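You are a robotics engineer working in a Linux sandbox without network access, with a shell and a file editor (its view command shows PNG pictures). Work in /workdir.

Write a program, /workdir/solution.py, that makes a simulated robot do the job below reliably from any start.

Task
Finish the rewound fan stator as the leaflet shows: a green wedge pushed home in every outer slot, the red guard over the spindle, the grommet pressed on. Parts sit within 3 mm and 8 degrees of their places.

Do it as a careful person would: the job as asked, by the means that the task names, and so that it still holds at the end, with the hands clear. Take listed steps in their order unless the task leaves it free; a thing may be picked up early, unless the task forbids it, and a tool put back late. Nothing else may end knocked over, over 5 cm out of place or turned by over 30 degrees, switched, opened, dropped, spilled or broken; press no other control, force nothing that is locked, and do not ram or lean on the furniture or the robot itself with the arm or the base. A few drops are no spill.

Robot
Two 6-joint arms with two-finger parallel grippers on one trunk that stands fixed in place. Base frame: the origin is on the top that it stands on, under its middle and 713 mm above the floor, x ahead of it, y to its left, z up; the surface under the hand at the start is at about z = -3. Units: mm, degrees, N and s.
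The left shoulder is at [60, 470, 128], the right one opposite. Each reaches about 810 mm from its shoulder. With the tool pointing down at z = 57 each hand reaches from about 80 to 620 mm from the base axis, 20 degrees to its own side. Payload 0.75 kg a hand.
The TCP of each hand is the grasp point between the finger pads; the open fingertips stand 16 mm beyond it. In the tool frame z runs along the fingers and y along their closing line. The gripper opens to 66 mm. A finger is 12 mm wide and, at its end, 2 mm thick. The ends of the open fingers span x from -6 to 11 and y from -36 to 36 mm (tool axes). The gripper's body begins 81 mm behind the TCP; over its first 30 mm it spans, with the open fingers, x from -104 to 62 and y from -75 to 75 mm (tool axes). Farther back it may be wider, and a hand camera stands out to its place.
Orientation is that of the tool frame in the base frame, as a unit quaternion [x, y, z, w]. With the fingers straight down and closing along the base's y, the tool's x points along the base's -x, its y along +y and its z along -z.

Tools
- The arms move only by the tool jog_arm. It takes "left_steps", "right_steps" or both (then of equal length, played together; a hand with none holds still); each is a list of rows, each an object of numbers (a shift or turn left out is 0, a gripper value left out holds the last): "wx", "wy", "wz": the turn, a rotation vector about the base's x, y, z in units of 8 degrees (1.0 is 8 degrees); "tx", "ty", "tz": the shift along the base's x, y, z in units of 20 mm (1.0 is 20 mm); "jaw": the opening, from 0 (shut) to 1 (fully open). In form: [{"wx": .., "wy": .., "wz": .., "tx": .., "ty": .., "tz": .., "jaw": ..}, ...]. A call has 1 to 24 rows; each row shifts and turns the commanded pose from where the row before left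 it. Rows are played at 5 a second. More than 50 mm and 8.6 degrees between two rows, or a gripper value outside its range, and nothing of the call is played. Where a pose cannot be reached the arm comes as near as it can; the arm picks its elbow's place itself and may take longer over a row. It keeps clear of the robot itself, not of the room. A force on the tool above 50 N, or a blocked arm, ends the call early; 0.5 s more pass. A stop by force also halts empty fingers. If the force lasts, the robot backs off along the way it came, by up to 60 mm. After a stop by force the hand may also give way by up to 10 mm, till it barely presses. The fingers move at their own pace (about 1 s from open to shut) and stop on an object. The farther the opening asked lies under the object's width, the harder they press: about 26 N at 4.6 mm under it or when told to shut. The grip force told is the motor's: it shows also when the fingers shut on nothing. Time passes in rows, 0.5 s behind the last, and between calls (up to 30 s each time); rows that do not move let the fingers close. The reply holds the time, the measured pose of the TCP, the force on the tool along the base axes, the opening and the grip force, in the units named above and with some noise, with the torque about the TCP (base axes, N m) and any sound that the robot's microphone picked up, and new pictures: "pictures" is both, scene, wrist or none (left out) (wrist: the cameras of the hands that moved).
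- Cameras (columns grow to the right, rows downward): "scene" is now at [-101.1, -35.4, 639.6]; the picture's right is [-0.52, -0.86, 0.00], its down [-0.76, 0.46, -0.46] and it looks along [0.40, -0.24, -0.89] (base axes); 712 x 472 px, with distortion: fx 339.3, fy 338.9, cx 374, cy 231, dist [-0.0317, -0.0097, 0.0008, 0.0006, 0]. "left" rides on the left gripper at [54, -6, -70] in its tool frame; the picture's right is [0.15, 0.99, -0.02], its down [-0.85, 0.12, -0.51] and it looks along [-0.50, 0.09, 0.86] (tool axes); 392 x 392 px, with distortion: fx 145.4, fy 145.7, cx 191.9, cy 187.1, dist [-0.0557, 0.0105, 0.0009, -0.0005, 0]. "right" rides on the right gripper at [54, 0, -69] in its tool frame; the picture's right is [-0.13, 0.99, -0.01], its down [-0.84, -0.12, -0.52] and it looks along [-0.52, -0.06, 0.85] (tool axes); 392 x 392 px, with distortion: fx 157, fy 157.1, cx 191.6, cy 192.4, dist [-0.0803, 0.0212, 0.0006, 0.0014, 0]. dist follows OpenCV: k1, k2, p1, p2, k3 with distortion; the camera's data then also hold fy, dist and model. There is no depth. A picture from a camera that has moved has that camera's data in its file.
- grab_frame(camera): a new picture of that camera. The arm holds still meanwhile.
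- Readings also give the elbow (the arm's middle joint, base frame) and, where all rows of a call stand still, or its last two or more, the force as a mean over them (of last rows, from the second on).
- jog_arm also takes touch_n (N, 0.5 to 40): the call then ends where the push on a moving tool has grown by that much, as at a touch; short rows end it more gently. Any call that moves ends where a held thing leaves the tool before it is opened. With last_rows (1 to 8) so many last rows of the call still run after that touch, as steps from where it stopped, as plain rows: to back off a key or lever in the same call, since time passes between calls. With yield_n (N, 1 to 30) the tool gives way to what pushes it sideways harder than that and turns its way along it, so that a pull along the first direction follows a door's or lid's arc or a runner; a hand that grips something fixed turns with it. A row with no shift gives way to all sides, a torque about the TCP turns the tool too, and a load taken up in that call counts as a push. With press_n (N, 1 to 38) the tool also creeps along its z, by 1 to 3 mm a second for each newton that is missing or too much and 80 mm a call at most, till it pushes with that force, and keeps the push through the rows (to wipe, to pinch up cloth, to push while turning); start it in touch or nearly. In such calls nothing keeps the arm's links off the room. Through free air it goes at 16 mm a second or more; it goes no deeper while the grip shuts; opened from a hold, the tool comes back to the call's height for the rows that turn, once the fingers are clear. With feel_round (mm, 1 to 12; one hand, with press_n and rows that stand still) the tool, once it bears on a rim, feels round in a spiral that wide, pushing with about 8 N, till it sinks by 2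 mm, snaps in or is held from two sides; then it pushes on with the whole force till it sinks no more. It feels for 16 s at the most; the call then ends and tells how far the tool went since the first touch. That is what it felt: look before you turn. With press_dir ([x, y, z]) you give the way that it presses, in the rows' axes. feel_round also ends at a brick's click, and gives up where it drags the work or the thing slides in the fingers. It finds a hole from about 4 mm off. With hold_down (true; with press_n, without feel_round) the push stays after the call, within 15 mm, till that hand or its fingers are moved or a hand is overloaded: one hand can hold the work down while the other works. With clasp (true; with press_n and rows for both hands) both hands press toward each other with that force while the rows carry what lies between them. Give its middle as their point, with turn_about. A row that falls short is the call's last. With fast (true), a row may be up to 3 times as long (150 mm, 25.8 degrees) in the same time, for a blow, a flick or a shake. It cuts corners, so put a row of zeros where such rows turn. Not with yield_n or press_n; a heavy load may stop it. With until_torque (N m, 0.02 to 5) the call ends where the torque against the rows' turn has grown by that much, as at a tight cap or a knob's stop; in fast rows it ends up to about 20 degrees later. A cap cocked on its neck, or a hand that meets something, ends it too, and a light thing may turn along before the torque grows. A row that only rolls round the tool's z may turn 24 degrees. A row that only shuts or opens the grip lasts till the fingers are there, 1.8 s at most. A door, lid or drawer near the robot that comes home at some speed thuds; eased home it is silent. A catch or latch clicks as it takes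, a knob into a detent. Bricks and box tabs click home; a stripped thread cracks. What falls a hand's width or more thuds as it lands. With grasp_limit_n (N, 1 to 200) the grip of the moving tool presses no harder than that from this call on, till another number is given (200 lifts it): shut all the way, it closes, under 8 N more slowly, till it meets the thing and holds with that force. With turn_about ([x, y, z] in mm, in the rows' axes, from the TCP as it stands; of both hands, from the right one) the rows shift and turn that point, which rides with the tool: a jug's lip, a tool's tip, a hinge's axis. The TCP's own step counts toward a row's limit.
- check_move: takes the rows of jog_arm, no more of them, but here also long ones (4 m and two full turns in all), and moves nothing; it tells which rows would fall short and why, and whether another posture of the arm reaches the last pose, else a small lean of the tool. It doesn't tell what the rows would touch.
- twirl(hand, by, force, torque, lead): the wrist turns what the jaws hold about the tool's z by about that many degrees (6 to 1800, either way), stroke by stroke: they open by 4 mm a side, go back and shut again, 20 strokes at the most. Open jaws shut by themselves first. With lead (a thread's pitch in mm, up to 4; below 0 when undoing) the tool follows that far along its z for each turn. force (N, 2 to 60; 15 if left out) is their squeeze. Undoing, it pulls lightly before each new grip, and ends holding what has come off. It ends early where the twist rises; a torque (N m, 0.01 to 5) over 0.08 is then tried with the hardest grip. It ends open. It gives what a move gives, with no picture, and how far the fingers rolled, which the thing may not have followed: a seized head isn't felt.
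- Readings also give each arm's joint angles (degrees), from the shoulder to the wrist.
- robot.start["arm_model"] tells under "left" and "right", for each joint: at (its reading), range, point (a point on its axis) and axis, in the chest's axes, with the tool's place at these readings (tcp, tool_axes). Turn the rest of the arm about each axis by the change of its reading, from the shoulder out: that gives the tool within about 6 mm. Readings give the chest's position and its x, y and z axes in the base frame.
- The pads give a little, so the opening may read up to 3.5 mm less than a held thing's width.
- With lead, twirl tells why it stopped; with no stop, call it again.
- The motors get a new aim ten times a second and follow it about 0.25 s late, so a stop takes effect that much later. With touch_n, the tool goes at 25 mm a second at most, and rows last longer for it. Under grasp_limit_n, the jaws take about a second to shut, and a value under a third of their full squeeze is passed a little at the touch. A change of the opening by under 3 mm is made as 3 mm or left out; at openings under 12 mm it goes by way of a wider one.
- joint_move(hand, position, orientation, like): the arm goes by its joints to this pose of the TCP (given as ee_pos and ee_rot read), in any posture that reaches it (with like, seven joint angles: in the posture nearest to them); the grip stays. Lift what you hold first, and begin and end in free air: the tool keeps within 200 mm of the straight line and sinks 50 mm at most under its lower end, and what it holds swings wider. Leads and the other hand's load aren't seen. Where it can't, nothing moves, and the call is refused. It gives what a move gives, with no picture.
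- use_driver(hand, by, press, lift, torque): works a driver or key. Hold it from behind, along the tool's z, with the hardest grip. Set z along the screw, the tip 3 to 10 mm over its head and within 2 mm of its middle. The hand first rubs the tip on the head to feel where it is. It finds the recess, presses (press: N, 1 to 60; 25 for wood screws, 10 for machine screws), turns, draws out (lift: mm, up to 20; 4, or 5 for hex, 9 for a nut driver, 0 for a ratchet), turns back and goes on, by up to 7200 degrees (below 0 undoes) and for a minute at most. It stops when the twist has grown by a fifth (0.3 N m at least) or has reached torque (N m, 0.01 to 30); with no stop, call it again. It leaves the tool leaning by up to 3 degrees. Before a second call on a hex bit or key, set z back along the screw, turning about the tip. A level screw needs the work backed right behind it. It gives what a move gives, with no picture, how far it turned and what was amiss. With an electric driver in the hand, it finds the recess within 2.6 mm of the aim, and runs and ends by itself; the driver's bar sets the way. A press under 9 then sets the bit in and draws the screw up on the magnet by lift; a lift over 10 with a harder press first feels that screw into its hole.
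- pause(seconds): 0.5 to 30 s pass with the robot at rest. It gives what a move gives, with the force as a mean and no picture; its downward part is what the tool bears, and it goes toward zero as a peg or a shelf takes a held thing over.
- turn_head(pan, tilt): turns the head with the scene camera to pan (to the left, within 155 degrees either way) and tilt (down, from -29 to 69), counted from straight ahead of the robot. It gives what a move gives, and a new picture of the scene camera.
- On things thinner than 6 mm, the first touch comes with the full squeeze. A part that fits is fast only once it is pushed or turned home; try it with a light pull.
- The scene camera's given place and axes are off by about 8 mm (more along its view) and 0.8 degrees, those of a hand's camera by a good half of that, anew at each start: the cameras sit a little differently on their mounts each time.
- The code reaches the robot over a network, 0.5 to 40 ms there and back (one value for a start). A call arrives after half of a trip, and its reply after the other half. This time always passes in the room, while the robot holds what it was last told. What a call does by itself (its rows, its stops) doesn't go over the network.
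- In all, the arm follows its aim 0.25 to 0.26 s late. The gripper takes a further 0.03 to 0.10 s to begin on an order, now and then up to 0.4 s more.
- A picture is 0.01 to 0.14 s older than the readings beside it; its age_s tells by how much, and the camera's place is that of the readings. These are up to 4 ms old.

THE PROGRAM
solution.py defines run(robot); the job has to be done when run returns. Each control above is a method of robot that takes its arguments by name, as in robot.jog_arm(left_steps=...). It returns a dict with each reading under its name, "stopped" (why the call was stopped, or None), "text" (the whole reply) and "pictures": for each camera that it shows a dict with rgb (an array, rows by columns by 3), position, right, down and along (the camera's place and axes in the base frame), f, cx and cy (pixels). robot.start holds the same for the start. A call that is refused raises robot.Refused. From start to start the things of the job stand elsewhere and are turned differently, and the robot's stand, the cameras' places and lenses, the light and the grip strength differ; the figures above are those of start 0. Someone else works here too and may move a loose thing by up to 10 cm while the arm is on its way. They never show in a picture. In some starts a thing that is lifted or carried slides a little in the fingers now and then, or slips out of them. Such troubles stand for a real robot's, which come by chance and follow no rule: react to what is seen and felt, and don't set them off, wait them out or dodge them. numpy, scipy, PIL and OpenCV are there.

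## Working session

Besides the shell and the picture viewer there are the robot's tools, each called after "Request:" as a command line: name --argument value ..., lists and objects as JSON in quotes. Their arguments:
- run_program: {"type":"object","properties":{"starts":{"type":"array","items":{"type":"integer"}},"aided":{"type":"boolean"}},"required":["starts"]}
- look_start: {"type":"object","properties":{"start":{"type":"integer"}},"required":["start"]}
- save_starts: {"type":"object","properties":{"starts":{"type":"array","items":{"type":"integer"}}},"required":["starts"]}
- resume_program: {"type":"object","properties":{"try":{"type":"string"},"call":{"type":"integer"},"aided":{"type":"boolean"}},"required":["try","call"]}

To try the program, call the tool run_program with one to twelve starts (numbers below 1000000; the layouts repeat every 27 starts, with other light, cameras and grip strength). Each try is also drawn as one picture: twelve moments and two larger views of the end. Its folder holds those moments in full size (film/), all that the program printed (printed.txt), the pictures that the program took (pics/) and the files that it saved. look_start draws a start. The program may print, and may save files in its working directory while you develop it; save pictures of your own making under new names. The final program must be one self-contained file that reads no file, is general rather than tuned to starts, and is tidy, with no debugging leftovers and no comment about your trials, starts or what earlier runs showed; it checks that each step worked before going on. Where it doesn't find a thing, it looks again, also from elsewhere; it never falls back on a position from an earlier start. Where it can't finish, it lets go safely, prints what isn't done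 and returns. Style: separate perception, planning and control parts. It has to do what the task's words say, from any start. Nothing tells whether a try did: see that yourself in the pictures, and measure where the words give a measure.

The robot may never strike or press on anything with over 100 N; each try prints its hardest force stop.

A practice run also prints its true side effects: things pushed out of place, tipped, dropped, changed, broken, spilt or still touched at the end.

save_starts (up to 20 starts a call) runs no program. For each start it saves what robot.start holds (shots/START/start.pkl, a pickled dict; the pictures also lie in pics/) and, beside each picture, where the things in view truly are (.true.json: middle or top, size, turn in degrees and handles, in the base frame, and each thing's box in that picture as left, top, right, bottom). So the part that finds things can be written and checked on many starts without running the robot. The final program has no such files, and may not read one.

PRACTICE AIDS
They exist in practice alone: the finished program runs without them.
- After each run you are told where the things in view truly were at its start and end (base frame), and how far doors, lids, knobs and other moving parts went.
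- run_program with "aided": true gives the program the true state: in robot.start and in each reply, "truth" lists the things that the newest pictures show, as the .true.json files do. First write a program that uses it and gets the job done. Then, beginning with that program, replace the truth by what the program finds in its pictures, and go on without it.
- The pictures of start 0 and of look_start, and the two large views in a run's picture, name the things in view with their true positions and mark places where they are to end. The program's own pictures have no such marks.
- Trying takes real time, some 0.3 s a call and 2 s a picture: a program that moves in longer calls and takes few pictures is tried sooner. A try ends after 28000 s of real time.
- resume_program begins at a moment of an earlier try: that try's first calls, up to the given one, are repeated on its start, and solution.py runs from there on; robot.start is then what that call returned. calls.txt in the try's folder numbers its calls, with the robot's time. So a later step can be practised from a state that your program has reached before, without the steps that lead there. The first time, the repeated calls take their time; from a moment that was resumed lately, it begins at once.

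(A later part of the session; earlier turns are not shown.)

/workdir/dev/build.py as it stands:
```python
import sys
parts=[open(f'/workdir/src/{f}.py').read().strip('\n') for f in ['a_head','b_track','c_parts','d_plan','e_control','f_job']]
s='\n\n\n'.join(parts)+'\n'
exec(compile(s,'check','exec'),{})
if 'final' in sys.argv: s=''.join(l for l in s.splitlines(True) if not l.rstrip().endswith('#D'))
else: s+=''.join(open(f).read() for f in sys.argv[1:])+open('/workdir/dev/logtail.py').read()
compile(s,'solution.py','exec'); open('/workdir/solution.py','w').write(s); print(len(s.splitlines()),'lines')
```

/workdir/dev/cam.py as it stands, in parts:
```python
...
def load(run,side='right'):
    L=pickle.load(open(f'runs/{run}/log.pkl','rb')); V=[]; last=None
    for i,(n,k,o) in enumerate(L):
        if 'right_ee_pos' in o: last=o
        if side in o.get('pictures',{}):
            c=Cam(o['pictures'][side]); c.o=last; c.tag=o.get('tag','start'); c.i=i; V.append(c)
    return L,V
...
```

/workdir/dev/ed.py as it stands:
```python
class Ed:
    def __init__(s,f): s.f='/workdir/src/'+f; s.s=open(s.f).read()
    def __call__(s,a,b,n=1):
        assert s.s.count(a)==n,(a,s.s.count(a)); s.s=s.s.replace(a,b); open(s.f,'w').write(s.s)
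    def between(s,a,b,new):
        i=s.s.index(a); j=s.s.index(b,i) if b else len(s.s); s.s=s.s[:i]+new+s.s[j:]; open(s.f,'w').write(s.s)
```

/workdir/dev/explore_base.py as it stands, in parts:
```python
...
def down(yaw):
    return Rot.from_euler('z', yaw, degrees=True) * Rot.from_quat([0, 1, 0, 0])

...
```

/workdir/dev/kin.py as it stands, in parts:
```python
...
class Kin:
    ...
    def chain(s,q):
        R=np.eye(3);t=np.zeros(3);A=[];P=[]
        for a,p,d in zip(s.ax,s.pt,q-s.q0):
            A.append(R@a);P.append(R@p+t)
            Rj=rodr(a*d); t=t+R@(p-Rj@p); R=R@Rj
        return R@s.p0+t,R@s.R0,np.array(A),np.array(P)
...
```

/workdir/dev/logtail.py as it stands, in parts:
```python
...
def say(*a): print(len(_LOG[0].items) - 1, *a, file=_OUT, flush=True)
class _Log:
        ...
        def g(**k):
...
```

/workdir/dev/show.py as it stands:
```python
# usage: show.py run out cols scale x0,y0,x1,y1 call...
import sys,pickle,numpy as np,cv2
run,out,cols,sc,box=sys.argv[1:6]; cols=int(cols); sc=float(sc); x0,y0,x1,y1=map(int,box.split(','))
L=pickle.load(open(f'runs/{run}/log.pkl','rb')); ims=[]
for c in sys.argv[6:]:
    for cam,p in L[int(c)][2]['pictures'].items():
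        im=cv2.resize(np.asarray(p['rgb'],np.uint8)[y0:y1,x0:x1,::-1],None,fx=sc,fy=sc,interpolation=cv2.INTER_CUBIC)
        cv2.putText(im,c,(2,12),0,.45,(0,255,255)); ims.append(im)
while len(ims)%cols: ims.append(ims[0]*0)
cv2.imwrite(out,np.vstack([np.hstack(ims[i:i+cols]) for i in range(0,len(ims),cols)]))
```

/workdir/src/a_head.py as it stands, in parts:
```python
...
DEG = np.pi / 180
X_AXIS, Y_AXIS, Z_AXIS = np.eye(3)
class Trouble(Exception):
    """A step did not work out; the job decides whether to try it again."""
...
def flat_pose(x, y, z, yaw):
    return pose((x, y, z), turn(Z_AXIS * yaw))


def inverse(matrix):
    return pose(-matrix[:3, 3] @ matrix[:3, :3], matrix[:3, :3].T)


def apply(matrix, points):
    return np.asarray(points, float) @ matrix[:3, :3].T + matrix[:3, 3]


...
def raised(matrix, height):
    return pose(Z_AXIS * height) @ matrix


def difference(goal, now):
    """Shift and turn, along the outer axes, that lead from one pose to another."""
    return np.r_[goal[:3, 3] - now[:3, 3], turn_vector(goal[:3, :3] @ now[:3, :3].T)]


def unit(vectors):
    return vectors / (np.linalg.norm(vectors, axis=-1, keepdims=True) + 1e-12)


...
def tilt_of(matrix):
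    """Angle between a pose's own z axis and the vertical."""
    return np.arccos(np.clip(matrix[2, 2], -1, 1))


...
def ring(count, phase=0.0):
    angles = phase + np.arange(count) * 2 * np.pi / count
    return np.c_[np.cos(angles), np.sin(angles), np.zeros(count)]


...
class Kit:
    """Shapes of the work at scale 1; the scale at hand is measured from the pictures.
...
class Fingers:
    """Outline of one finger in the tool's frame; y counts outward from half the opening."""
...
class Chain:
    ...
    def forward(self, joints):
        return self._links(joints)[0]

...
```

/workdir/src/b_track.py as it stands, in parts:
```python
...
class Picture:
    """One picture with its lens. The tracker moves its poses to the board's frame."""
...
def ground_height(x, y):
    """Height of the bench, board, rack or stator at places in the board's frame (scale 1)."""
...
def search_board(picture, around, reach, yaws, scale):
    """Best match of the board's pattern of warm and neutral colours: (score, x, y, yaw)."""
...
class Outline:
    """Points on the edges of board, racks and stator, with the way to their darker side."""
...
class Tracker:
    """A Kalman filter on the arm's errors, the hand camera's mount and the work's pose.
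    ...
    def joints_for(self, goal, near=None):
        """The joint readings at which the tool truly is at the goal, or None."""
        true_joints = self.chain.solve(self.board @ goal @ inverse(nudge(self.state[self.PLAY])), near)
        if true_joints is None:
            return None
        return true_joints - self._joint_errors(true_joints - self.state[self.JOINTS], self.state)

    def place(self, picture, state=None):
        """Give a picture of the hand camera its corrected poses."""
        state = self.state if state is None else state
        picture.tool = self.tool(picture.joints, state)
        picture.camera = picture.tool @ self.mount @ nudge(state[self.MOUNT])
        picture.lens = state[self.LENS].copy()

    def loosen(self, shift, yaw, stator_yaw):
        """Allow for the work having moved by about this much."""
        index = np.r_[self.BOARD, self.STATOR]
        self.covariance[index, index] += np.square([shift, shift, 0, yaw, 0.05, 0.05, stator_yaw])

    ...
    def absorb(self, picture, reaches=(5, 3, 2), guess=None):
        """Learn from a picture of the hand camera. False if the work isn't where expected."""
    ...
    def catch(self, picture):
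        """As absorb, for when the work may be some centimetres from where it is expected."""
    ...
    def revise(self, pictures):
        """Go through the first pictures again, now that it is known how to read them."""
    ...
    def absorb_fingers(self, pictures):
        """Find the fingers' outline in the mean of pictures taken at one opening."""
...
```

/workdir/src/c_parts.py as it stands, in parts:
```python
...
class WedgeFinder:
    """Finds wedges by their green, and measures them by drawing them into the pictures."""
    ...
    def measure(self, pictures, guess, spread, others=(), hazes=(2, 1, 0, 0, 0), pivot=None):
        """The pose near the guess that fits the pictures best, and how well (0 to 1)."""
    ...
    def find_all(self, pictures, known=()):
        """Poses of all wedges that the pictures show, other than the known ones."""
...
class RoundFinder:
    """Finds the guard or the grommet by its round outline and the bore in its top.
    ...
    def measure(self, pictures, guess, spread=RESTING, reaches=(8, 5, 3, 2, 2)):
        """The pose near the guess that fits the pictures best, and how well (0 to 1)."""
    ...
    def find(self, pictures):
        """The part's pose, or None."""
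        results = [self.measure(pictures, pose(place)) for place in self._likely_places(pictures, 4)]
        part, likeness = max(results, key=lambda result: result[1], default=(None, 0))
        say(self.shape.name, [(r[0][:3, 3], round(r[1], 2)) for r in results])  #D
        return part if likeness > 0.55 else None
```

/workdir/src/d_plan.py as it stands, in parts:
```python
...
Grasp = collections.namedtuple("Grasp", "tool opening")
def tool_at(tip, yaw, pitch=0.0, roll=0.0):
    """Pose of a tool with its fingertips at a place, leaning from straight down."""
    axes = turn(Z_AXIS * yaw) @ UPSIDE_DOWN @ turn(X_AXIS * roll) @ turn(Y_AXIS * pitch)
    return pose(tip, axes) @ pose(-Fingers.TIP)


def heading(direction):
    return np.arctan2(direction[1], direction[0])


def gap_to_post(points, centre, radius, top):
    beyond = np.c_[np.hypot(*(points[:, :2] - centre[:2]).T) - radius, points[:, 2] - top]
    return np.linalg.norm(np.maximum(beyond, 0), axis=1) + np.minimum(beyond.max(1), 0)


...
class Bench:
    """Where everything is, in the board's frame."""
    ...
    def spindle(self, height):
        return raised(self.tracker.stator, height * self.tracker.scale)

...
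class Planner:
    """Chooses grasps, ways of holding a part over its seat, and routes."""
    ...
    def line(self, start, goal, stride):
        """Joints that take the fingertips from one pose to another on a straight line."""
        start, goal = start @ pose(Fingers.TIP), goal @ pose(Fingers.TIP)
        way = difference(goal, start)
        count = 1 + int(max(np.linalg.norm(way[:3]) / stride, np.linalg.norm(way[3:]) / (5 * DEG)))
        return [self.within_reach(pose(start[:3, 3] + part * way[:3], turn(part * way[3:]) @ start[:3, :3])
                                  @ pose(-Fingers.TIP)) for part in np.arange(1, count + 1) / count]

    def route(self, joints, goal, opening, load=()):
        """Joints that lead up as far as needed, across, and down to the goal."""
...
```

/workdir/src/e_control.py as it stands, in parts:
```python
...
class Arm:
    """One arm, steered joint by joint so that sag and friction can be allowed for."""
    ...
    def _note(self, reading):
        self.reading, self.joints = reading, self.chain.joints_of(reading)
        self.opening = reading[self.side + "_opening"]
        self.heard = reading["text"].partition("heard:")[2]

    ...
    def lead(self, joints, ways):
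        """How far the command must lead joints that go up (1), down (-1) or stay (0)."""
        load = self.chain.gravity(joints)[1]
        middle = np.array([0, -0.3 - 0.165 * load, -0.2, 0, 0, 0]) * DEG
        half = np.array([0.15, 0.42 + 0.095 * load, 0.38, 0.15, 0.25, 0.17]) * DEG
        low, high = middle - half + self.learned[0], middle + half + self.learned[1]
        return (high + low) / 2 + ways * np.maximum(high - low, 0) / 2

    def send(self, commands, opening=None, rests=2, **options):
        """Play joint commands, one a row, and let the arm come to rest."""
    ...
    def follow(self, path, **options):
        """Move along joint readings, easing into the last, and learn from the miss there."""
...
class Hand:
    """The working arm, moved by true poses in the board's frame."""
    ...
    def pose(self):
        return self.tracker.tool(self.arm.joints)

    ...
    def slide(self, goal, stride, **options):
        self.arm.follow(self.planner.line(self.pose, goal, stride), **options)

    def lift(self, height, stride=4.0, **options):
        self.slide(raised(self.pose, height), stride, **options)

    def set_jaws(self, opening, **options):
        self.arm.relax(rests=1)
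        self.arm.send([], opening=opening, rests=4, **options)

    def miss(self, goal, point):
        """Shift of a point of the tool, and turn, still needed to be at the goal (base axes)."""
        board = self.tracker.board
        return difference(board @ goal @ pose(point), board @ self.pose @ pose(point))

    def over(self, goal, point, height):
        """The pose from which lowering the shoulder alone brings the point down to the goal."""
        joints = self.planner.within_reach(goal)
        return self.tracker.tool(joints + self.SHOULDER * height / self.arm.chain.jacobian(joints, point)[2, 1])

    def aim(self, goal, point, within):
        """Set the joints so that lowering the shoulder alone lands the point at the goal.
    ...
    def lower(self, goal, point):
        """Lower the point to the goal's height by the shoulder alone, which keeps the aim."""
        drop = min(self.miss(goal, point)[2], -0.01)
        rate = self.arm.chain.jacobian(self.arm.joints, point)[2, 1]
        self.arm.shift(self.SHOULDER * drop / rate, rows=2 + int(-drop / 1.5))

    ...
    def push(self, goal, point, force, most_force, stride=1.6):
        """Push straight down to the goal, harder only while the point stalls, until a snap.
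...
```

```bash
cd /workdir; ls -d runs/01[6-9]*; for r in runs/016*; do echo == $r; grep -v "follow\|shift\|cloud\| push \| look\| aim\|route" $r/out.txt | cut -c1-130 ; done
```

```text
runs/016_start1
runs/016_start2
runs/016_start26
runs/016_start3
== runs/016_start1
14 fingers 57 0.14562437737310124
14 guard [(array([-213.42,  -22.34,    0.08]), 0.98), (array([-213.43,  -22.34,    0.08]), 0.98), (array([-213.43,  -22.34,    0.0
14 grommet [(array([237.45,  18.32,  -0.06]), 1.0), (array([237.45,  18.32,  -0.06]), 1.0), (array([-220.69,  -23.47,   -0.49]), 0
14 GUARD
14 best 0.00026266287758077296 9.25944460637557 [81.36 50.27 49.16 -1.22 79.68  0.08] 36.880392476187765 [ 0.  0. -1.]
16  hover 1.0 [ 0.16 -0.04 -0.  ]
21  shut 25.6 24.88039247618776 26.3 [-0.12 -0.39 -1.68]
22  held 0.74 [ 4.05  0.   26.85] [-0.03 -0.12 -0.23  0.27  1.05  0.  ] 25.6
22 best 0.010363725790952988 19.877370750546426 [ 69.87   3.77 103.53  -1.04  70.52   2.97] 25.6 [-0.02  0.   -1.  ]
25  held 0.77 [ 4.02 -0.12 26.62] [-0.01 -0.05 -0.2   0.08  1.21  0.01] 25.6
65 (2.9729090522226542, False)
69  seated 0.88 [-0.02 -0.52 44.16]
69 GROMMET
69 best 0.008939231114237488 4.017444855497885 [ 33.63 -13.7  148.19  -1.31  44.46  -2.56] 34.22348429885412 [ 0.  0. -1.]
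70  hover 1.0 [-0.07 -0.03  0.  ]
77  shut 14.4 22.229203113971035 25.9 [ 1.29 -0.82 -2.06]
78  held 0.39 [ 2.91  0.   22.14] [ 0.27 -0.08  0.12 -0.12  0.06 -0.  ] 14.4
78 best 0.01631495833410692 15.038895097165678 [ 70.2    5.22 102.54  -1.64  71.89   4.67] 14.4 [ 0.01  0.   -1.  ]
81  held 0.83 [ 2.91  0.   22.14] [ 0.4  -0.06 -0.1   0.36  1.65 -0.01] 21.3
93 (7.553056453979721, True)
97  seated 0.96 [-0.05 -0.27 86.06]
== runs/016_start2
== runs/016_start26
== runs/016_start3
14 fingers 66 0.15233919982629895
14 guard [(array([-244.05,   25.07,    0.54]), 0.97), (array([-244.05,   25.07,    0.55]), 0.97), (array([-244.04,   25.07,    0.5
14 grommet [(array([209.21,  12.85,   0.03]), 0.97), (array([209.21,  12.85,   0.04]), 0.97), (array([209.21,  12.85,   0.04]), 0.
14 GUARD
14 best 0.0240136129286139 10.049423838671345 [64.39 44.08 59.81  0.11 75.52  6.88] 37.770524249480324 [ 0.  0. -1.]
16  hover 1.0 [-0.08  0.01  0.  ]
21  shut 26.5 25.770524249480324 32.0 [0.52 0.98 0.58]
22  held 0.88 [ 2.27  0.   24.91] [ 0.01 -0.06 -0.09  0.15  0.6   0.  ] 26.5
22 best 0.02082235654888459 18.087481677535234 [ 48.93  -4.4  112.46   0.48  71.27   5.97] 26.5 [-0.01 -0.   -1.  ]
25  held 0.86 [ 2.28 -0.06 24.83] [-0.15 -0.16  0.08 -0.14 -1.22 -0.01] 26.5
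67 (3.08140742483792, False)
71  seated 0.88 [-0.14  0.07 45.88]
71 GROMMET
71 best 0.05213344249060689 3.4164089886001507 [  8.4   -8.73 142.98   0.06  45.17  10.93] 35.014777334368944 [ 0.  0. -1.]
72  hover 1.0 [-0.2   0.01  0.  ]
77  shut 16.0 23.024484780273408 31.8 [-0.55 -0.4  -1.19]
78  held 0.5 [ 4.11  0.   21.41] [-0.45  0.04 -0.04  0.03 -0.04 -0.  ] 16.0
78 best 0.02146395937264895 14.350895720238086 [ 48.99  -3.61 112.28   0.43  70.92   6.15] 16.0 [ 0.   -0.01 -1.  ]
81  held 0.76 [ 4.11  0.   21.41] [-0.38  0.05  0.07 -0.38 -0.35 -0.  ] 21.9
98 (9.063076933432612, True)
102  seated 0.87 [-0.08  0.02 86.32]
```

```bash
cd /workdir && awk '$1>=56' runs/016_start1/out.txt | grep " push\|seated" | cut -c1-120; awk '$1>=81' runs/016_start3/out.txt | grep " push" | cut -c1-120; python - <<'E'
import pickle,numpy as np
L=pickle.load(open('runs/016_start1/log.pkl','rb'))
for i in range(75,84):
    n,k,o=L[i]; print(i,n,o['time_s'],o['right_opening'],o['right_grip_force'])
print(L[93][2]['text'][-200:])
for t in L[-1][2]['truth']:
    if 'wedge' not in t['name']: print({k:v for k,v in t.items() if k in('name','centre','size','foot_top_z')})
for s in (2,26):
    o=pickle.load(open(f'runs/016_start{s}/log.pkl','rb'))[0][2]; print(o['left_ee_pos'],o['left_ee_rot'],o['left_joint angles'],o['right_ee_pos'])
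print([round(o['time_s']) for n,k,o in L[:27]])
E
python dev/show.py 016_start1 /tmp/a.png 4 1.6 92,70,292,270 22 25 66 69 78 81 94 97
```

```text
56    push 1.7 [  0.3    0.83 -11.03] [1.14, 2.71, 5.11] 25.6 
57    push 1.7 [  0.1    0.64 -10.01] [1.07, 2.65, 4.81] 25.6 
58    push 1.7 [ 0.1   0.86 -9.14] [1.0, 2.67, 4.68] 25.6 
59    push 1.7 [-0.04  0.6  -7.15] [0.54, 1.5, 4.37] 25.6 
60    push 1.7 [ 0.03  0.88 -6.12] [0.84, 2.43, 4.99] 25.6 
61    push 1.7 [ 0.16  0.85 -4.4 ] [1.01, 2.88, 4.71] 25.6 
62    push 1.7 [ 0.05  0.85 -3.48] [1.08, 2.57, 6.02] 25.6 
63    push 1.7 [-0.17  0.48 -3.38] [1.07, 2.13, 6.93] 25.6 
64    push 3.0 [-0.2   0.2  -2.97] [0.98, 4.14, 10.63] 25.6 
65    push 4.4 [-0.29  0.3  -2.97] [1.48, 1.95, 12.77] 25.6 
69  seated 0.88 [-0.02 -0.52 44.16]
85    push 0.5 [ -0.2   -0.78 -15.8 ] [-0.44, 0.6, 6.84] 21.5 
86    push 0.5 [ -0.15  -0.47 -15.51] [-0.2, 2.43, 6.65] 21.5 
87    push 1.6 [ -0.15  -0.47 -15.42] [-0.19, 0.81, 8.73] 21.5 
88    push 2.8 [  0.1    0.16 -12.7 ] [1.64, 3.33, 5.37] 21.5 
89    push 1.7 [  0.03   0.27 -10.21] [0.97, 2.58, 4.97] 21.5 
90    push 1.0 [-0.07  0.1  -8.99] [0.57, 2.68, 7.85] 21.5 
91    push 1.0 [-0.11  0.06 -8.7 ] [0.44, 2.63, 10.6] 21.5 
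92    push 2.2 [-0.11  0.06 -8.7 ] [0.44, 2.39, 10.99] 21.5 
93    push 3.5 [-0.01  0.37 -7.55] [0.65, 0.01, 10.02] 21.5  snap
97  seated 0.96 [-0.05 -0.27 86.06]
87    push 0.5 [ -0.54  -1.07 -19.22] [1.67, 1.53, 14.44] 21.9 
88    push 1.6 [ -0.91  -1.55 -18.89] [4.64, 4.78, 19.16] 21.9 
89    push 2.8 [ -0.96  -1.67 -18.97] [5.54, 5.62, 20.16] 21.9 
90    push 4.2 [ -0.97  -1.68 -18.85] [3.53, 3.62, 17.45] 21.9 
91    push 5.9 [ -0.97  -1.59 -18.85] [5.07, 6.41, 20.35] 21.9 
92    push 7.7 [ -0.95  -1.52 -18.87] [4.27, 5.43, 20.04] 21.9 
93    push 9.9 [ -0.95  -1.52 -18.77] [3.25, 4.65, 19.34] 21.9 
94    push 12.4 [ -0.94  -1.53 -18.64] [5.13, 6.18, 22.84] 21.9 
95    push 15.3 [ -0.96  -1.38 -18.54] [5.88, 8.15, 26.3] 21.9 
96    push 18.5 [ -0.85  -1.29 -18.36] [4.86, 6.62, 25.43] 21.9 
97    push 22.3 [  0.99   1.29 -10.39] [5.78, 6.45, 16.4] 21.9 
98    push 13.4 [ 0.96  1.01 -9.06] [3.7, 3.84, 28.07] 21.9  snap
75 jog_arm 169.6 35.7 0.0
76 jog_arm 170.6 35.7 0.3
77 jog_arm 172.1 14.4 25.9
78 jog_arm 175.1 14.4 26.3
79 joint_move 175.9 14.4 26.0
80 jog_arm 180.1 14.4 26.3
81 jog_arm 182.3 21.3 26.1
82 jog_arm 183.7 21.5 26.0
83 jog_arm 185.0 21.5 25.5
 joints allow a turn about the tool's z of: [170.0, -180.0]
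chest position: [0.1, -0.1, 128.1]
chest axes: [[1.0, 0.0, 0.0], [0.0, 1.0, 0.0], [0.0, 0.0, 1.0]]
head pan, tilt: [-14.4, 67.9]
heard: snap
{'name': 'red guard disc', 'centre': [191.0, -128.0, 58.0], 'size': [52.0, 52.0, 16.0], 'foot_top_z': [50.0, 66.0]}
{'name': 'black rubber grommet', 'centre': [192.0, -128.0, 99.0], 'size': [22.0, 22.0, 14.0], 'foot_top_z': [92.0, 105.0]}
{'name': 'rewound fan stator', 'centre': [192.0, -128.0, 56.0], 'size': [122.0, 122.0, 90.0], 'foot_top_z': [11.0, 101.0]}
{'name': 'wedging board', 'centre': [192.0, -128.0, 14.0], 'size': [519.0, 139.0, 38.0], 'foot_top_z': [-5.0, 33.0]}
{'name': 'stator leaflet', 'centre': [395.0, -106.0, 126.0], 'size': [411.0, 188.0, 260.0], 'foot_top_z': [-4.0, 256.0]}
{'name': 'ball bearing', 'centre': [646.0, 208.0, 59.0], 'size': [34.0, 34.0, 11.0], 'foot_top_z': [47.0, 71.0]}
{'name': 'part wound stator', 'centre': [646.0, 206.0, 54.0], 'size': [128.0, 128.0, 119.0], 'foot_top_z': [-27.0, 135.0]}
[344.5, 85.8, 248.4] [0.0, 1.0, 0.007, -0.004] [53.5, 27.9, 0.0, 46.0, 0.0, 107.0, 53.4] [305.7, -178.8, 250.4]
[284.8, 59.1, 295.1] [0.0, 1.0, 0.007, -0.003] [61.3, 31.1, 0.0, 30.9, -0.1, 118.8, 61.2] [393.1, -318.7, 256.9]
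[0, 1, 5, 10, 16, 19, 22, 26, 31, 33, 38, 40, 43, 46, 50, 64, 65, 69, 70, 72, 72, 74, 77, 78, 83, 85, 88]
```

View /tmp/a.png

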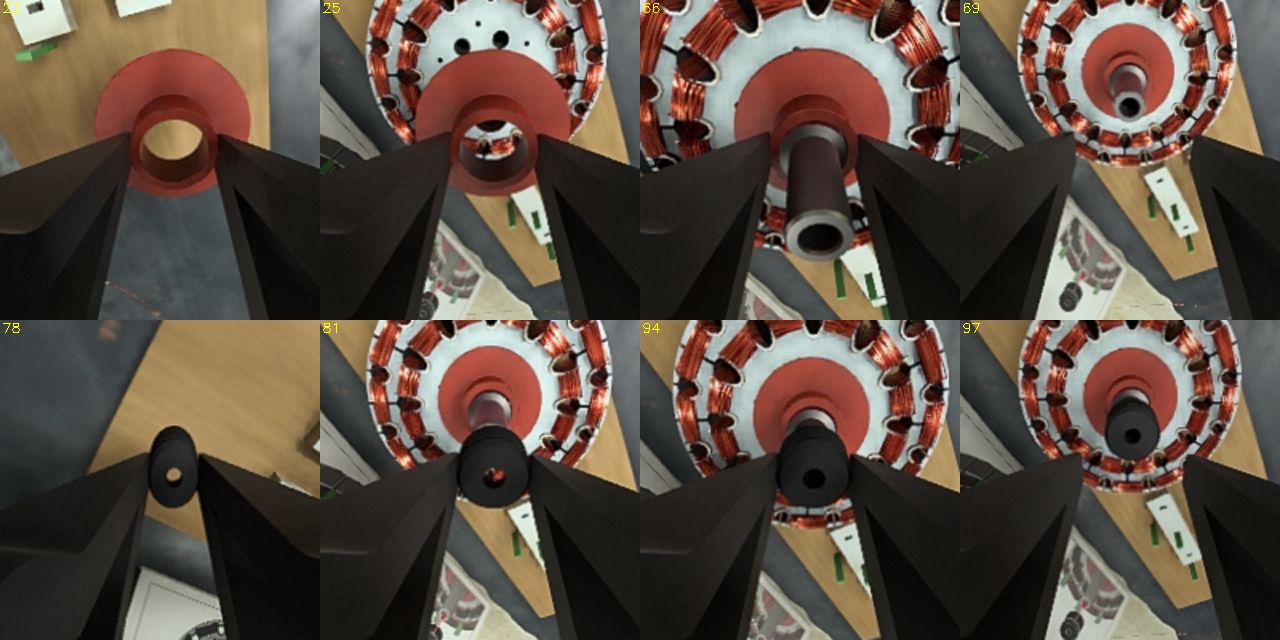

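```bash
cd /workdir && awk '$1>=81 && $1<=87' runs/016_start3/out.txt | cut -c1-140; python - <<'E'
import pickle,numpy as np
L=pickle.load(open('runs/015_start1/log.pkl','rb'))
print([t for t in L[118][2]['truth'] if 'green' in t['name']][:2])
print(L[118][2]['text'][:1500])
E
```

```text
81    follow [ 0. -0.  1.  0. -1.  0.] [ 0.05  0.06  0.15  0.07 -0.23 -0.08]
81   look (96, 96) [ 268.26 -226.82    5.13] [-0.05  0.04] [-89.56   0.01]
81  held 0.76 [ 4.11  0.   21.41] [-0.38  0.05  0.07 -0.38 -0.35 -0.  ] 21.9
81    aim 0.62
82    shift [0.  0.  0.  0.  0.  0.4] [ 0.    0.    0.06  0.02 -0.2   0.27]
82    aim 0.97
83    shift [0.  0.  0.  0.  0.3 0. ] [ 0.07 -0.04  0.03 -0.08  0.36  0.2 ]
83    aim 0.69
84    shift [ 0.   0.  -0.   0.  -0.3 -0.4] [ 0.01  0.02 -0.01 -0.04 -0.38 -0.22]
84    aim 0.93
85    shift [0.  0.  0.  0.  0.3 0. ] [ 0.06  0.   -0.01 -0.06  0.17  0.09]
85    aim 0.31
87    push 0.5 [ -0.54  -1.07 -19.22] [1.67, 1.53, 14.44] 21.9 
[{'name': 'green slot wedge', 'centre': [220.0, -5.0, 19.0], 'size': [2.0, 6.0, 32.0], 'yaw': 78.0, 'tilt': 0, 'foot_top_z': [3.0, 35.0]}, {'name': 'green slot wedge', 'centre': [182.0, -262.0, 19.0], 'size': [2.0, 6.0, 32.0], 'yaw': -85.0, 'tilt': 0, 'foot_top_z': [3.0, 35.0]}]
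time_s: 249.6
left_ee_pos: [396.5, 469.6, 268.7]
left_ee_rot: [-0.001, 1.0, 0.002, -0.006]
left_wrist_force: [3.7, 1.1, 3.3]
left_mean force: [4.07, 0.6, 3.49]
left_ft_torque: [-0.06, 0.18, -0.04]
left_opening: 65.9
left_grip_force: 0.1
left_joint angles: [0.2, -3.5, 0.0, 86.3, -0.2, 97.9, 0.2]
left_elbow: [101.0, 470.0, 431.1]
right_ee_pos: [237.5, -220.9, 92.7]
right_ee_rot: [-0.185, 0.983, 0.0, 0.012]
right_wrist_force: [-1.4, 0.4, -7.9]
right_mean force: [-0.96, -0.5, -7.33]
right_ft_torque: [0.18, -0.2, 0.02]
right_opening: 1.1
right_grip_force: 25.7
right_joint angles: [55.2, -4.3, 0.0, 121.9, -1.0, 61.5, 34.3]
right_elbow: [81.1, -439.8, 431.9]
right joints allow a turn about the tool's z of: [140.0, -210.0]
chest position: [0.1, -0.1, 128.1]
chest axes: [[1.0, 0.0, 0.0], [0.0, 1.0, 0.0], [0.0, 0.0, 1.0]]
head pan, tilt: [-14.4, 67.9]
```

```bash
cd /workdir && cat > src/f_job.py <<'E'
# ======================================================================================
# The job
# ======================================================================================

class Job:
    """The leaflet's steps in their order, each checked before the next one begins."""
    # Places of the fingertips over the board, with the tool's yaw and lean in degrees.
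    VIEWS = [(0, 10, 200, 90, 0), (30, 0, 160, 180, 0), (140, 20, 155, 110, 0), (150, 15, 90, 90, 0),
             (185, 25, 95, 125, 10), (150, -10, 100, 65, -10), (-120, 10, 160, 210, 0),
             (-150, 15, 90, 90, 0), (-175, 25, 100, 135, -10), (-150, 30, 100, 65, 10),
             (0, 50, 160, 90, 0)]
    STATOR_VIEWS = [(-20, 30, 140, 90, 0), (-50, 10, 140, 150, 0), (0, -40, 140, 90, 0), (50, 0, 140, 120, 0)]
    PARKED = np.array([0, 0, 75, 0, 105, 0]) * DEG
    WEDGE_GRIP, HOVER, MOST_SETBACKS = 5.0, 9.0, 12
    IN_SLOT = np.array([0.3, 0.5, 5, 1 * DEG, 0.5 * DEG, 2 * DEG])
    ON_SPINDLE = np.array([0.5, 0.5, 4, 1 * DEG, 1 * DEG, 0])

    def __init__(self, robot):
        self.robot = robot
        self.arm = Arm(robot, "right")
        self.done = set()

    def prepare(self):
        """Clear the left arm away, find the board, and learn the right arm's errors."""
        left = Arm(self.robot, "left")
        left.follow(np.linspace(left.joints, self.PARKED, 10))
        first = Picture(self.robot.start["pictures"]["right"], self.arm.chain, self.robot.start)
        self.tracker = Tracker(self.arm.chain, first, self.locate_board())
        self.bench = Bench(self.tracker)
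        self.planner = Planner(self.tracker, self.bench)
        self.hand = Hand(self.arm, self.tracker, self.planner)
        self.arm.pin_command()
        self.robot.tag = 'survey'  #D
        pictures = []
        for view in self.VIEWS:
            pictures.append(self.view_from(*view))
            self.tracker.catch(pictures[-1])
        self.robot.tag = ''  #D
        matched = self.tracker.revise(pictures)
        if len(matched) < len(pictures) - 3 or not self.tracker.absorb_fingers(pictures):
            raise Trouble("the hand camera's pictures don't match the work")
        for picture in matched:
            self.tracker.absorb(picture, (2, 2))
        self.scale = self.tracker.scale
        self.wedge_finder = WedgeFinder(self.scale, matched)
        self.finders = {shape: RoundFinder(shape, self.scale) for shape in (Kit.GUARD, Kit.GROMMET)}
        self.take_stock(matched)

    def locate_board(self):
        picture = self.robot.grab_frame(camera="scene")["pictures"]["scene"]
        for pan, tilt in ((-30, 55), (0, 55), (-55, 55), (-30, 65)):
            score, x, y, yaw = search_board(Picture(picture), (280, -100, 5), 300,
                                            np.arange(-135, -44, 2.5) * DEG, 1.06)
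            if score > 0.45:
                return x, y, 5, yaw
            picture = self.robot.turn_head(pan=pan, tilt=tilt)["pictures"]["scene"]
        raise Trouble("the board is not to be seen")

    def view_from(self, x, y, z, yaw, lean):
        jaws = {"opening": Fingers.FULL_OPENING} if self.hand.held is None else {}
        self.hand.travel(tool_at((x, y, z), yaw * DEG, lean * DEG), pictures="wrist", **jaws)
        return self.hand.picture()

    def look(self):
        """A picture from where the hand is, matched to the work."""
        picture = self.hand.picture()
        self.tracker.loosen(0.15, 0.05 * DEG, 0.5 * DEG)
        if not self.tracker.absorb(picture, fewest=0):
            say('LOST', picture.quality)  #D
            raise Trouble("the work is not where it was")
        say('  look', picture.quality, self.tracker.state[20:23], self.tracker.state[25:27], self.tracker.state[[23, 27]] / DEG)  #D
        return picture

    def survey(self, views):
        """Pictures from several places, allowing for the work having been moved."""
        pictures = []
        for view in views:
            picture = self.view_from(*view)
            if not self.tracker.absorb(picture):
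                self.tracker.loosen(20, 4 * DEG, 4 * DEG)
                if not self.tracker.catch(picture):
                    continue
            pictures.append(picture)
        if len(pictures) < 3:
            raise Trouble("the work is not to be seen")
        return pictures

    def take_stock(self, pictures):
        self.bench.loose_wedges = []
        self.bench.loose_wedges = self.wedge_finder.find_all(pictures, self.bench.wedges)
        found = {shape: finder.find(pictures) for shape, finder in self.finders.items() if shape not in self.bench.fitted}
        self.bench.round_parts = {shape: part for shape, part in found.items() if part is not None}

    def close_on(self, goal, within, squeeze):
        self.hand.slide(self.hand.over(goal, Fingers.TIP, 6), 3.0)
        self.hand.aim(goal, Fingers.TIP, within)
        self.hand.lower(goal, Fingers.TIP)
        self.hand.set_jaws(0, grasp_limit_n=squeeze)
        say(' shut', self.arm.opening, self.arm.reading['right_grip_force'], self.hand.miss(goal, Fingers.TIP)[:3])  #D

    def pick_wedge(self):
        """Take a standing wedge by its head."""
        wedge, grasp = self.planner.next_wedge(self.WEDGE_GRIP)
        self.hand.travel(raised(grasp.tool, 22), opening=grasp.opening, pictures="wrist")
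        others = [other for other in self.bench.wedges if other is not wedge]
        seen, likeness = self.wedge_finder.measure([self.look()], wedge, np.array([1, 1, 0.1, 0, 0, 4 * DEG]), others)
        say(' hover', round(likeness, 2), wedge[:3, 3], difference(seen, wedge) * [1, 1, 1, 57, 57, 57])  #D
        if likeness < 0.6:
            raise Trouble("a wedge is no longer where it stood")
        self.close_on(seen @ inverse(wedge) @ grasp.tool, 0.8, 200)
        if not 0.4 < self.arm.opening < 3.5:
            self.hand.let_go(grasp.opening, 30)
            raise Trouble("the fingers didn't close on the wedge's faces")
        self.bench.loose_wedges = [other for other in self.bench.loose_wedges if other is not wedge]
        local, length = inverse(self.hand.pose) @ seen, self.wedge_finder.skin.length
        along, head = unit(local[:3, 2] * (1, 0, 1)), apply(local, Z_AXIS * length) * (1, 0, 1)
        self.hand.take(pose(head - along * length, np.c_[np.cross(Y_AXIS, along), Y_AXIS, along]),
                       np.linspace((0, 0, 0), Z_AXIS * length, 6))
        self.hand.lift(16, 2.5)
        self.hand.lift(30, 8.0, pictures="wrist")
        self.check_held_wedge(0)

    def check_held_wedge(self, negligible):
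        picture, held = self.look(), self.hand.held
        if self.arm.opening < 0.4:
            raise Trouble("the wedge has left the fingers")
        seen, likeness = self.wedge_finder.measure(
            [picture], picture.tool @ held, np.array([0.7, 0.3, 0.7, 1.5 * DEG, 2 * DEG, 0]),
            self.bench.wedges, pivot=Z_AXIS * (self.wedge_finder.skin.length - 3))
        seen = inverse(picture.tool) @ seen
        say(' held', round(likeness, 2), held[:3, 3], difference(seen, held) * [1, 1, 1, 57, 57, 57], self.arm.opening)  #D
        if likeness > 0.7 and np.linalg.norm(difference(seen, held)[:3]) > negligible:
            self.hand.held = seen

    def insert_wedge(self, number):
        """Feed the held wedge into a slot and push it down. True if it snapped home."""
        hand, slot = self.hand, self.bench.slot(number, Kit.CORE_TOP)
        flip = inverse(slot) @ self.planner.present(slot, hand.held, (0, np.pi), 7)
        self.arm.pin_command()
        hand.travel(raised(slot @ flip @ inverse(hand.held), self.HOVER + 10))
        for aside in (0, 0, 1.2, -1.2, 2.4, -2.4):
            hand.slide(hand.over(slot @ flip @ inverse(hand.held), hand.held[:3, 3], self.HOVER), 3.0, pictures="wrist")
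            self.check_held_wedge(1.8)
            slot, nose = self.bench.slot(number, Kit.CORE_TOP), hand.held[:3, 3]
            mouth = slot @ pose(X_AXIS * aside) @ flip @ inverse(hand.held)
            if hand.enter(mouth, nose, 6, 3):
                break
            say(' RIM', aside, hand.miss(mouth, nose)[:3])  #D
            hand.lift(16, 3.0)
        else:
            raise Trouble("a wedge doesn't enter its slot")
        short, snapped = hand.push(raised(mouth, (Kit.WEDGE_HOME - Kit.CORE_TOP) * self.scale - 3), nose, 3, 24, 2.2)
        say(' pushed', round(short - 3, 1), snapped)  #D
        self.bench.slotted[number] = Kit.WEDGE_HOME + (short - 3) / self.scale
        hand.let_go(7, 24, pictures="wrist")
        return snapped

    def wedge_proud(self, number, pictures):
        """How far the wedge in a slot stands above its home, or None where none is seen."""
        others = self.bench.loose_wedges + [self.bench.slot(*each) for each in self.bench.slotted.items() if each[0] != number]
        seen, likeness = max((self.wedge_finder.measure(pictures, self.bench.slot(number, Kit.WEDGE_HOME + proud),
                                                        self.IN_SLOT, others) for proud in (0, 9, 18)),
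                             key=lambda result: result[1])
        proud = seen[2, 3] - Kit.WEDGE_HOME * self.scale
        say(' seated', number, round(likeness, 2), round(proud, 1))  #D
        return proud if likeness > 0.6 else None

    def press_wedge(self, number):
        """Push a wedge home by its head with shut fingertips. True if it snapped."""
        head = self.bench.slot(number, self.bench.slotted[number] + Kit.WEDGE_LENGTH)
        tool = self.planner.touch(head, (np.pi / 2, -np.pi / 2), 2)
        depth = (self.bench.slotted[number] - Kit.WEDGE_HOME) * self.scale + 3
        return self.press_down(tool, 2, depth)

    def press_down(self, tool, opening, depth):
        self.hand.travel(raised(tool, 18), opening=opening, pictures="wrist")
        self.look()
        self.hand.slide(self.hand.over(tool, Fingers.TIP, 6), 3.0)
        self.hand.aim(tool, Fingers.TIP, 0.6)
        self.hand.lower(raised(tool, 2), Fingers.TIP)
        short, snapped = self.hand.push(raised(tool, -depth), Fingers.TIP, 2, 34)
        say(' pressed', round(short - 3, 1), snapped)  #D
        self.hand.lift(24, pictures="wrist", opening=20)
        return snapped

    def do_slot(self, number):
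        if number in self.bench.slotted:
            snapped, pressed = self.press_wedge(number), True
        else:
            if self.hand.held is None:
                self.pick_wedge()
            snapped, pressed = self.insert_wedge(number), False
        proud = self.wedge_proud(number, [self.look()])
        if proud is None and not snapped:
            proud = self.wedge_proud(number, self.survey(self.STATOR_VIEWS))
            if proud is None:
                del self.bench.slotted[number]
                raise Trouble("a wedge has missed its slot")
        self.bench.slotted[number] = Kit.WEDGE_HOME + max(proud or 0, 0) / self.scale
        if (snapped or pressed) and (proud or 0) < 2:
            self.done.add(number)
        elif pressed:
            raise Trouble("a wedge doesn't go home")

    def pick_round_part(self, shape):
        if shape not in self.bench.round_parts:
            raise Trouble(f"the {shape.name} is not to be seen")
        part = self.bench.round_parts[shape]
        grasp = self.planner.grasp_round_part(shape, part)
        self.hand.travel(raised(grasp.tool, 30), opening=grasp.opening, pictures="wrist")
        seen, likeness = self.finders[shape].measure([self.look()], part, np.array([2, 2, 0.1, 0, 0, 0]))
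        say(' hover', round(likeness, 2), difference(seen, part)[:3])  #D
        if likeness < 0.6:
            raise Trouble(f"the {shape.name} is no longer where it lay")
        del self.bench.round_parts[shape]
        self.close_on(seen @ inverse(part) @ grasp.tool, 1.0, shape.squeeze)
        held = inverse(self.hand.pose) @ pose(seen[:3, 3])
        held[1, 3] = 0
        self.hand.take(held, np.vstack([ring(16) * shape.radius * self.scale * share for share in (0.4, 1)]))
        self.hand.lift(45, 6.0, pictures="wrist")
        self.check_held_round_part(shape)

    def check_held_round_part(self, shape):
        picture, held = self.look(), self.hand.held
        if self.arm.opening < shape.waist:
            raise Trouble(f"the {shape.name} has left the fingers")
        seen, likeness = self.finders[shape].measure([picture], picture.tool @ held, np.array([0.7, 0.7, 0.5, 1 * DEG, 1 * DEG, 0]))
        say(' held', round(likeness, 2), held[:3, 3], difference(inverse(picture.tool) @ seen, held) * [1, 1, 1, 57, 57, 57], self.arm.opening)  #D
        if likeness > 0.5:
            self.hand.held = inverse(picture.tool) @ seen

    def fit_round_part(self, shape):
        """Bring the held part over the spindle and push it down. True if it snapped home."""
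        hand = self.hand
        top = self.planner.present(self.bench.spindle(Kit.SPINDLE_TOP), hand.held, np.arange(24) * 15 * DEG, self.arm.opening)
        self.arm.pin_command()
        hand.travel(raised(top @ inverse(hand.held), self.HOVER + 10))
        self.tracker.covered |= {Outline.HOLE, Outline.BORE}
        for aside in np.vstack([np.zeros((2, 3)), 1.3 * ring(4)]):
            hand.slide(hand.over(top @ inverse(hand.held), hand.held[:3, 3], self.HOVER), 3.0, pictures="wrist")
            self.check_held_round_part(shape)
            top[:3, 3], foot = self.bench.spindle(Kit.SPINDLE_TOP)[:3, 3] + aside, hand.held[:3, 3]
            mouth = top @ inverse(hand.held)
            if hand.enter(mouth, foot, 6, 6):
                break
            say(' RIM', aside, hand.miss(mouth, foot)[:3])  #D
            hand.lift(16, 3.0)
        else:
            raise Trouble(f"the {shape.name} doesn't go over the spindle")
        hand.set_jaws(0, grasp_limit_n=200)
        short, snapped = hand.push(raised(mouth, (shape.home - Kit.SPINDLE_TOP) * self.scale - 3), foot, 1, shape.push, 2.6)
        say(' pushed', round(short - 3, 1), snapped, self.arm.opening)  #D
        self.bench.fitted[shape] = shape.home + (short - 3) / self.scale
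        hand.let_go(2 * shape.waist * self.scale + 10, mouth[2, 3] + 25 - hand.pose[2, 3], pictures="wrist")
        return snapped

    def round_part_proud(self, shape, pictures):
        """How far a part on the spindle sits above its home, or None where it isn't seen."""
        seen, likeness = max((self.finders[shape].measure(pictures, self.bench.spindle(height), self.ON_SPINDLE)
                              for height in np.arange(shape.home, Kit.SPINDLE_TOP, 9)), key=lambda result: result[1])
        proud = seen[2, 3] - shape.home * self.scale
        say(' seated', shape.name, round(likeness, 2), round(proud, 1))  #D
        return proud if likeness > 0.5 else None

    def do_round_part(self, shape):
        if shape in self.bench.fitted:
            height, opening = self.bench.fitted[shape], (shape.bore + shape.waist) * self.scale - 2
            tool = self.planner.touch(self.bench.spindle(height + shape.height), np.arange(24) * 15 * DEG, opening)
            snapped, pressed = self.press_down(tool, opening, (height - shape.home) * self.scale + 3), True
        else:
            if self.hand.held is None:
                self.pick_round_part(shape)
            snapped, pressed = self.fit_round_part(shape), False
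        proud = self.round_part_proud(shape, self.survey(self.STATOR_VIEWS))
        if proud is None:
            del self.bench.fitted[shape]
            raise Trouble(f"the {shape.name} is not on the spindle")
        self.bench.fitted[shape] = shape.home + max(proud, 0) / self.scale
        if (snapped or pressed or shape is Kit.GUARD) and proud < 2:
            self.done.add(shape)
        elif pressed:
            raise Trouble(f"the {shape.name} doesn't go home")

    def recover(self):
        """Get clear, and look at everything anew."""
        if self.hand.held is not None and self.arm.opening < 0.4:
            self.hand.held = None
        self.hand.lift(25)
        self.arm.pin_command()
        self.robot.tag = 'again'  #D
        self.take_stock(self.survey(self.VIEWS))
        self.robot.tag = ''  #D

    def work(self):
        self.prepare()
        steps = [(number, self.do_slot) for number in range(12)]
        steps += [(shape, self.do_round_part) for shape in (Kit.GUARD, Kit.GROMMET)]
        setbacks, doubtful = 0, False
        for subject, step in steps:
            while subject not in self.done:
                try:
                    if doubtful:
                        self.recover()
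                    doubtful = False
                    say('STEP', getattr(subject, 'name', subject), self.arm.reading['time_s'])  #D
                    step(subject)
                except (Trouble, self.robot.Refused) as trouble:
                    print(f"Setback: {trouble}")
                    say('TROUBLE', trouble)  #D
                    setbacks, doubtful = setbacks + 1, True
                    if setbacks > 3:
                        return
        pictures = self.survey(self.STATOR_VIEWS)
        print([round(self.wedge_proud(number, pictures) or 99, 1) for number in range(12)])


def run(robot):
    Job(robot).work()
E
python - <<'E'
exec(open('dev/ed.py').read())
e=Ed('a_head.py')
e('"name radius rim height waist bore tint")','"name radius rim height waist bore tint home grip squeeze push")')
e("tint=(1, -1.3, 0))","tint=(1, -1.3, 0), home=CORE_TOP, grip=8.0, squeeze=200, push=8)")
e("tint=(-1, 0, 0))","tint=(-1, 0, 0), home=86.3, grip=4.5, squeeze=9, push=26)")
e("waist=12.2","waist=12.6")
e=Ed('b_track.py')
e("def absorb(self, picture, reaches=(5, 3, 2), guess=None):","def absorb(self, picture, reaches=(5, 3, 2), guess=None, fewest=30):")
e("accepted = fitting >= max(30, 0.55 * due)","accepted = fitting >= max(fewest, 0.55 * (due - 8))")
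e=Ed('d_plan.py')
e('''        self.loose_wedges, self.slotted_wedges, self.round_parts = [], {}, {}
''','''        self.loose_wedges, self.round_parts = [], {}
        self.slotted, self.fitted = {}, {}
''')
e('''        stator = self.tracker.stator
        return self.loose_wedges + [stator @ wedge for wedge in self.slotted_wedges.values()]
''','''        return self.loose_wedges + [self.slot(*each) for each in self.slotted.items()]
''')
e('Grasp = collections.namedtuple("Grasp", "tool opening")','Grasp = collections.namedtuple("Grasp", "cost tool opening")')
e.between("    def best(self","    def within_reach",'''    def best(self, options, except_for=None):
        """The reachable grasp that is cheapest once tight spots count too."""
        best = Grasp(np.inf, None, None)
        for grasp in sorted(options, key=lambda option: option.cost):
            if grasp.cost >= best.cost:
                break
            room = min(self.room(raised(grasp.tool, height), grasp.opening, (), except_for)
                       for height in (0, 12))
            cost = grasp.cost + 2 * max(self.GRASP_ROOM - room, 0) ** 2
            joints = self.tracker.joints_for(grasp.tool) if cost < best.cost and room > -3 else None
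            if joints is not None:
                spare = np.abs(joints[:, None] - self.chain.limits).min() / DEG
                cost += 0.2 * abs(joints[5]) + (max(12 - spare, 0) / 6) ** 2
                if cost < best.cost:
                    best = grasp._replace(cost=cost)
                    info = cost, room, joints / DEG  #D
        if best.tool is None:
            raise Trouble("no pose of the hand is both clear and within reach")
        say('  best', *info, best.opening, best.tool[:3, 2])  #D
        return best

    def grasp_standing_wedge(self, wedge, depth):
        """By the faces of its head. One that stands free may be squared up by the fingers."""
        tip = apply(wedge, Z_AXIS * (Kit.WEDGE_LENGTH * self.tracker.scale - depth))
        free = self.bench.stands_free(wedge)
        options = [Grasp((skew / 14) ** 2 + (pitch / 6) ** 2 + (roll / (4 if free else 1.5)) ** 2 + (12 - opening) / 3,
                         tool_at(tip, heading(wedge[:3, 0]) + (flip + skew) * DEG, pitch * DEG, roll * DEG), opening)
                   for flip, skew, pitch, roll, opening in itertools.product(
                       (0, 180), (0, 15, -15, 30, -30, 45, -45) if free else (0,),
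                       (0, 6, -6, 12, -12, 20, -20), (0, 3, -3, 6, -6, 10, -10, 15, -15), (12, 9))]
        return self.best(options, wedge)

    def next_wedge(self, depth):
        """The standing wedge to take next, and how. Those that could topple go first."""
        choices = []
        for wedge in sorted(self.bench.loose_wedges, key=lambda each: (not self.bench.stands_free(each), -each[0, 3])):
            if tilt_of(wedge) < 15 * DEG:
                with contextlib.suppress(Trouble):
                    choices.append((wedge, self.grasp_standing_wedge(wedge, depth)))
                    if choices[-1][1].cost < 2:
                        break
        if not choices:
            raise Trouble("no wedge stands where it can be taken")
        return min(choices, key=lambda choice: choice[1].cost)

    def grasp_round_part(self, shape, part):
        """By its waist; the hand leans only where the reach demands it."""
        tip = apply(part, Z_AXIS * shape.grip * self.tracker.scale)
        opening = 2 * shape.waist * self.tracker.scale + 12
        return self.best([Grasp((pitch / 10) ** 2, tool_at(tip, yaw * DEG, pitch * DEG), opening)
                          for yaw in range(0, 360, 15) for pitch in range(-40, 41, 5)], part)

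    def present(self, seat, held, yaws, opening):
        """The seat, turned by whichever of the yaws suits the hand best for holding a part there."""
        seats = [raised(seat @ flat_pose(0, 0, 0, yaw), 10) for yaw in yaws]
        return raised(self.best([Grasp(0, each @ inverse(held), opening) for each in seats]).tool @ held, -10)

    def touch(self, place, yaws, opening):
        """Pose of the tool with its fingertips on a place."""
        tips = inverse(tool_at((0, 0, 0), 0))
        return self.present(place, tips, yaws, opening) @ inverse(tips)

''')
e('''    def gaps(self''','''    def stands_free(self, wedge):
        return ground_height(*wedge[:2, 3] / self.tracker.scale) <= 0

    def gaps(self''')
e("gap_to_post(points, middle, Kit.HUB_RADIUS * scale, Kit.SPINDLE_TOP * scale),","gap_to_post(points, middle, Kit.HUB_RADIUS * scale, (Kit.SPINDLE_TOP + 4 * len(self.fitted)) * scale),")
e=Ed('a_head.py'); e("import functools","import contextlib\nimport functools")
e=Ed('e_control.py')
e.between("        self.heard = ","    def lead(",'''        heard = reading["text"].partition("heard:")[2]
        self.snaps += "snap" in heard or "click" in heard

    def pin_command(self):
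        """Restate the commanded pose, so that errors don't add up over many relative rows."""
        goal = self.chain.forward(self.command)
        with contextlib.suppress(self.robot.Refused):
            self._note(self.robot.joint_move(
                hand=self.side, position=goal[:3, 3].tolist(), like=list(self.reading[self.side + "_joint angles"]),
                orientation=Rotation.from_matrix(goal[:3, :3]).as_quat().tolist()))

''')
e("        self.learned = np.zeros((2, 6))\n","        self.learned, self.snaps = np.zeros((2, 6)), 0\n")
e('''        self.arm, self.tracker, self.planner = arm, tracker, planner
''','''        self.arm, self.tracker, self.planner = arm, tracker, planner
        self.held = self.load = self.taken_from = None
''')
e('''    def travel(self, goal, load=(), **options):
''','''    def take(self, held, load):
        """Note a part's pose in the tool's frame, and points on its outside in its own."""
        self.held, self.load, self.taken_from = held, load, self.pose @ held

    def let_go(self, opening, height, **options):
        self.set_jaws(opening, grasp_limit_n=200)
        self.held = None
        self.lift(height, **options)

    def travel(self, goal, **options):
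        load = [] if self.held is None else [apply(self.held, self.load)]
''')
e('''        short = -self.miss(goal, point)[2]
        for _''','''        short, snaps = -self.miss(goal, point)[2], self.arm.snaps
        for _''')
e(", self.arm.opening, self.arm.heard)  #D",", self.arm.opening)  #D")
e('''            if "snap" in self.arm.heard or "click" in self.arm.heard:
''','''            if self.arm.snaps > snaps:
''')
e.s+='''
    def enter(self, mouth, point, depth, most_force):
        """Aim a point at an opening and feed it in lightly. False if it lands on the rim."""
        self.aim(mouth, point, 0.55)
        self.lower(raised(mouth, -0.7), point)
        say('  lowered', self.miss(mouth, point)[:3])  #D
        return self.push(raised(mouth, -depth), point, 0.5, most_force)[0] < 2
'''
e("\n\n\n    def enter","\n\n    def enter") if "\n\n\n    def enter" in e.s else e("    def enter","    def enter")
E
tail -22 src/e_control.py; python dev/build.py
```

```text
        goal = pose(apply(goal, point), self.pose[:3, :3]) @ pose(-point)
        short, snaps = -self.miss(goal, point)[2], self.arm.snaps
        for _ in range(120):
            if short < 0.5 or force > most_force:
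                break
            self.press(raised(goal, max(short - stride, -0.5)), point, force)
            before, short = short, -self.miss(goal, point)[2]
            say('   push', round(force, 1), self.miss(goal, point)[:3], self.arm.reading['right_mean force'], self.arm.opening)  #D
            if self.arm.snaps > snaps:
                return short, True
            if before - short < 0.6:
                force += 1.0 + 0.15 * force
            elif before - short > stride + 0.6:
                force *= 0.6
        return short, False

    def enter(self, mouth, point, depth, most_force):
        """Aim a point at an opening and feed it in lightly. False if it lands on the rim."""
        self.aim(mouth, point, 0.55)
        self.lower(raised(mouth, -0.7), point)
        say('  lowered', self.miss(mouth, point)[:3])  #D
        return self.push(raised(mouth, -depth), point, 0.5, most_force)[0] < 2
1668 lines
```

```bash
cd /workdir && python - <<'E'
exec(open('dev/ed.py').read())
e=Ed('d_plan.py')
e("return [*self.line(start, first, self.RISE), *across, *self.line(last, goal, self.RISE)]","return self.line(start, first, self.RISE), list(across), self.line(last, goal, self.RISE)")
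e=Ed('e_control.py')
e("        self.arm.follow(self.planner.route(self.arm.joints, goal, opening, load), **options)","""        up, across, down = self.planner.route(self.arm.joints, goal, opening, load)
        self.arm.follow(up + across + down, jaws_from=len(up) - 1, **options)""")
e("def send(self, commands, opening=None, rests=2, **options):","def send(self, commands, opening=None, jaws_from=0, rests=2, **options):")
e("            rows[0] = dict(rows[0], jaw=","            rows[jaws_from] = dict(rows[jaws_from], jaw=")
E
cat > dev/sum.py <<'E'
import sys,glob,re,numpy as np
for r in sorted(glob.glob(f'runs/{sys.argv[1]}_*'),key=lambda r:int(r.split('start')[1])):
    T=open(r+'/out.txt').read().splitlines(); g=lambda k:[l for l in T if k in l]
    vec=lambda l:np.array(re.findall(r'\[([^\]]*)\]',l)[-1].split(),float)
    low=[np.hypot(*vec(l)[:2]) for l in g(' lowered')] or [0]
    P=[l.split() for l in g(' pushed')]
    yaw=[vec(l)[1] for l in g(' look')] or [0]
    print(r[5:],'t',g('STEP')[-1].split()[2:] if g('STEP') else '','low %.1f/%.1f'%(np.mean(low),max(low)),'rim',[l.split()[0] for l in g(' RIM')],'pushed',' '.join(p[2]+('' if p[3]=='True' else '!') for p in P),'yaw',yaw[-1])
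    for l in T:
        if re.search('TROUBLE|STOPPED|HEARD|LOST|pressed|NOTE',l): print('     ',l[:150])
E
python dev/build.py
```

```text
1669 lines
```

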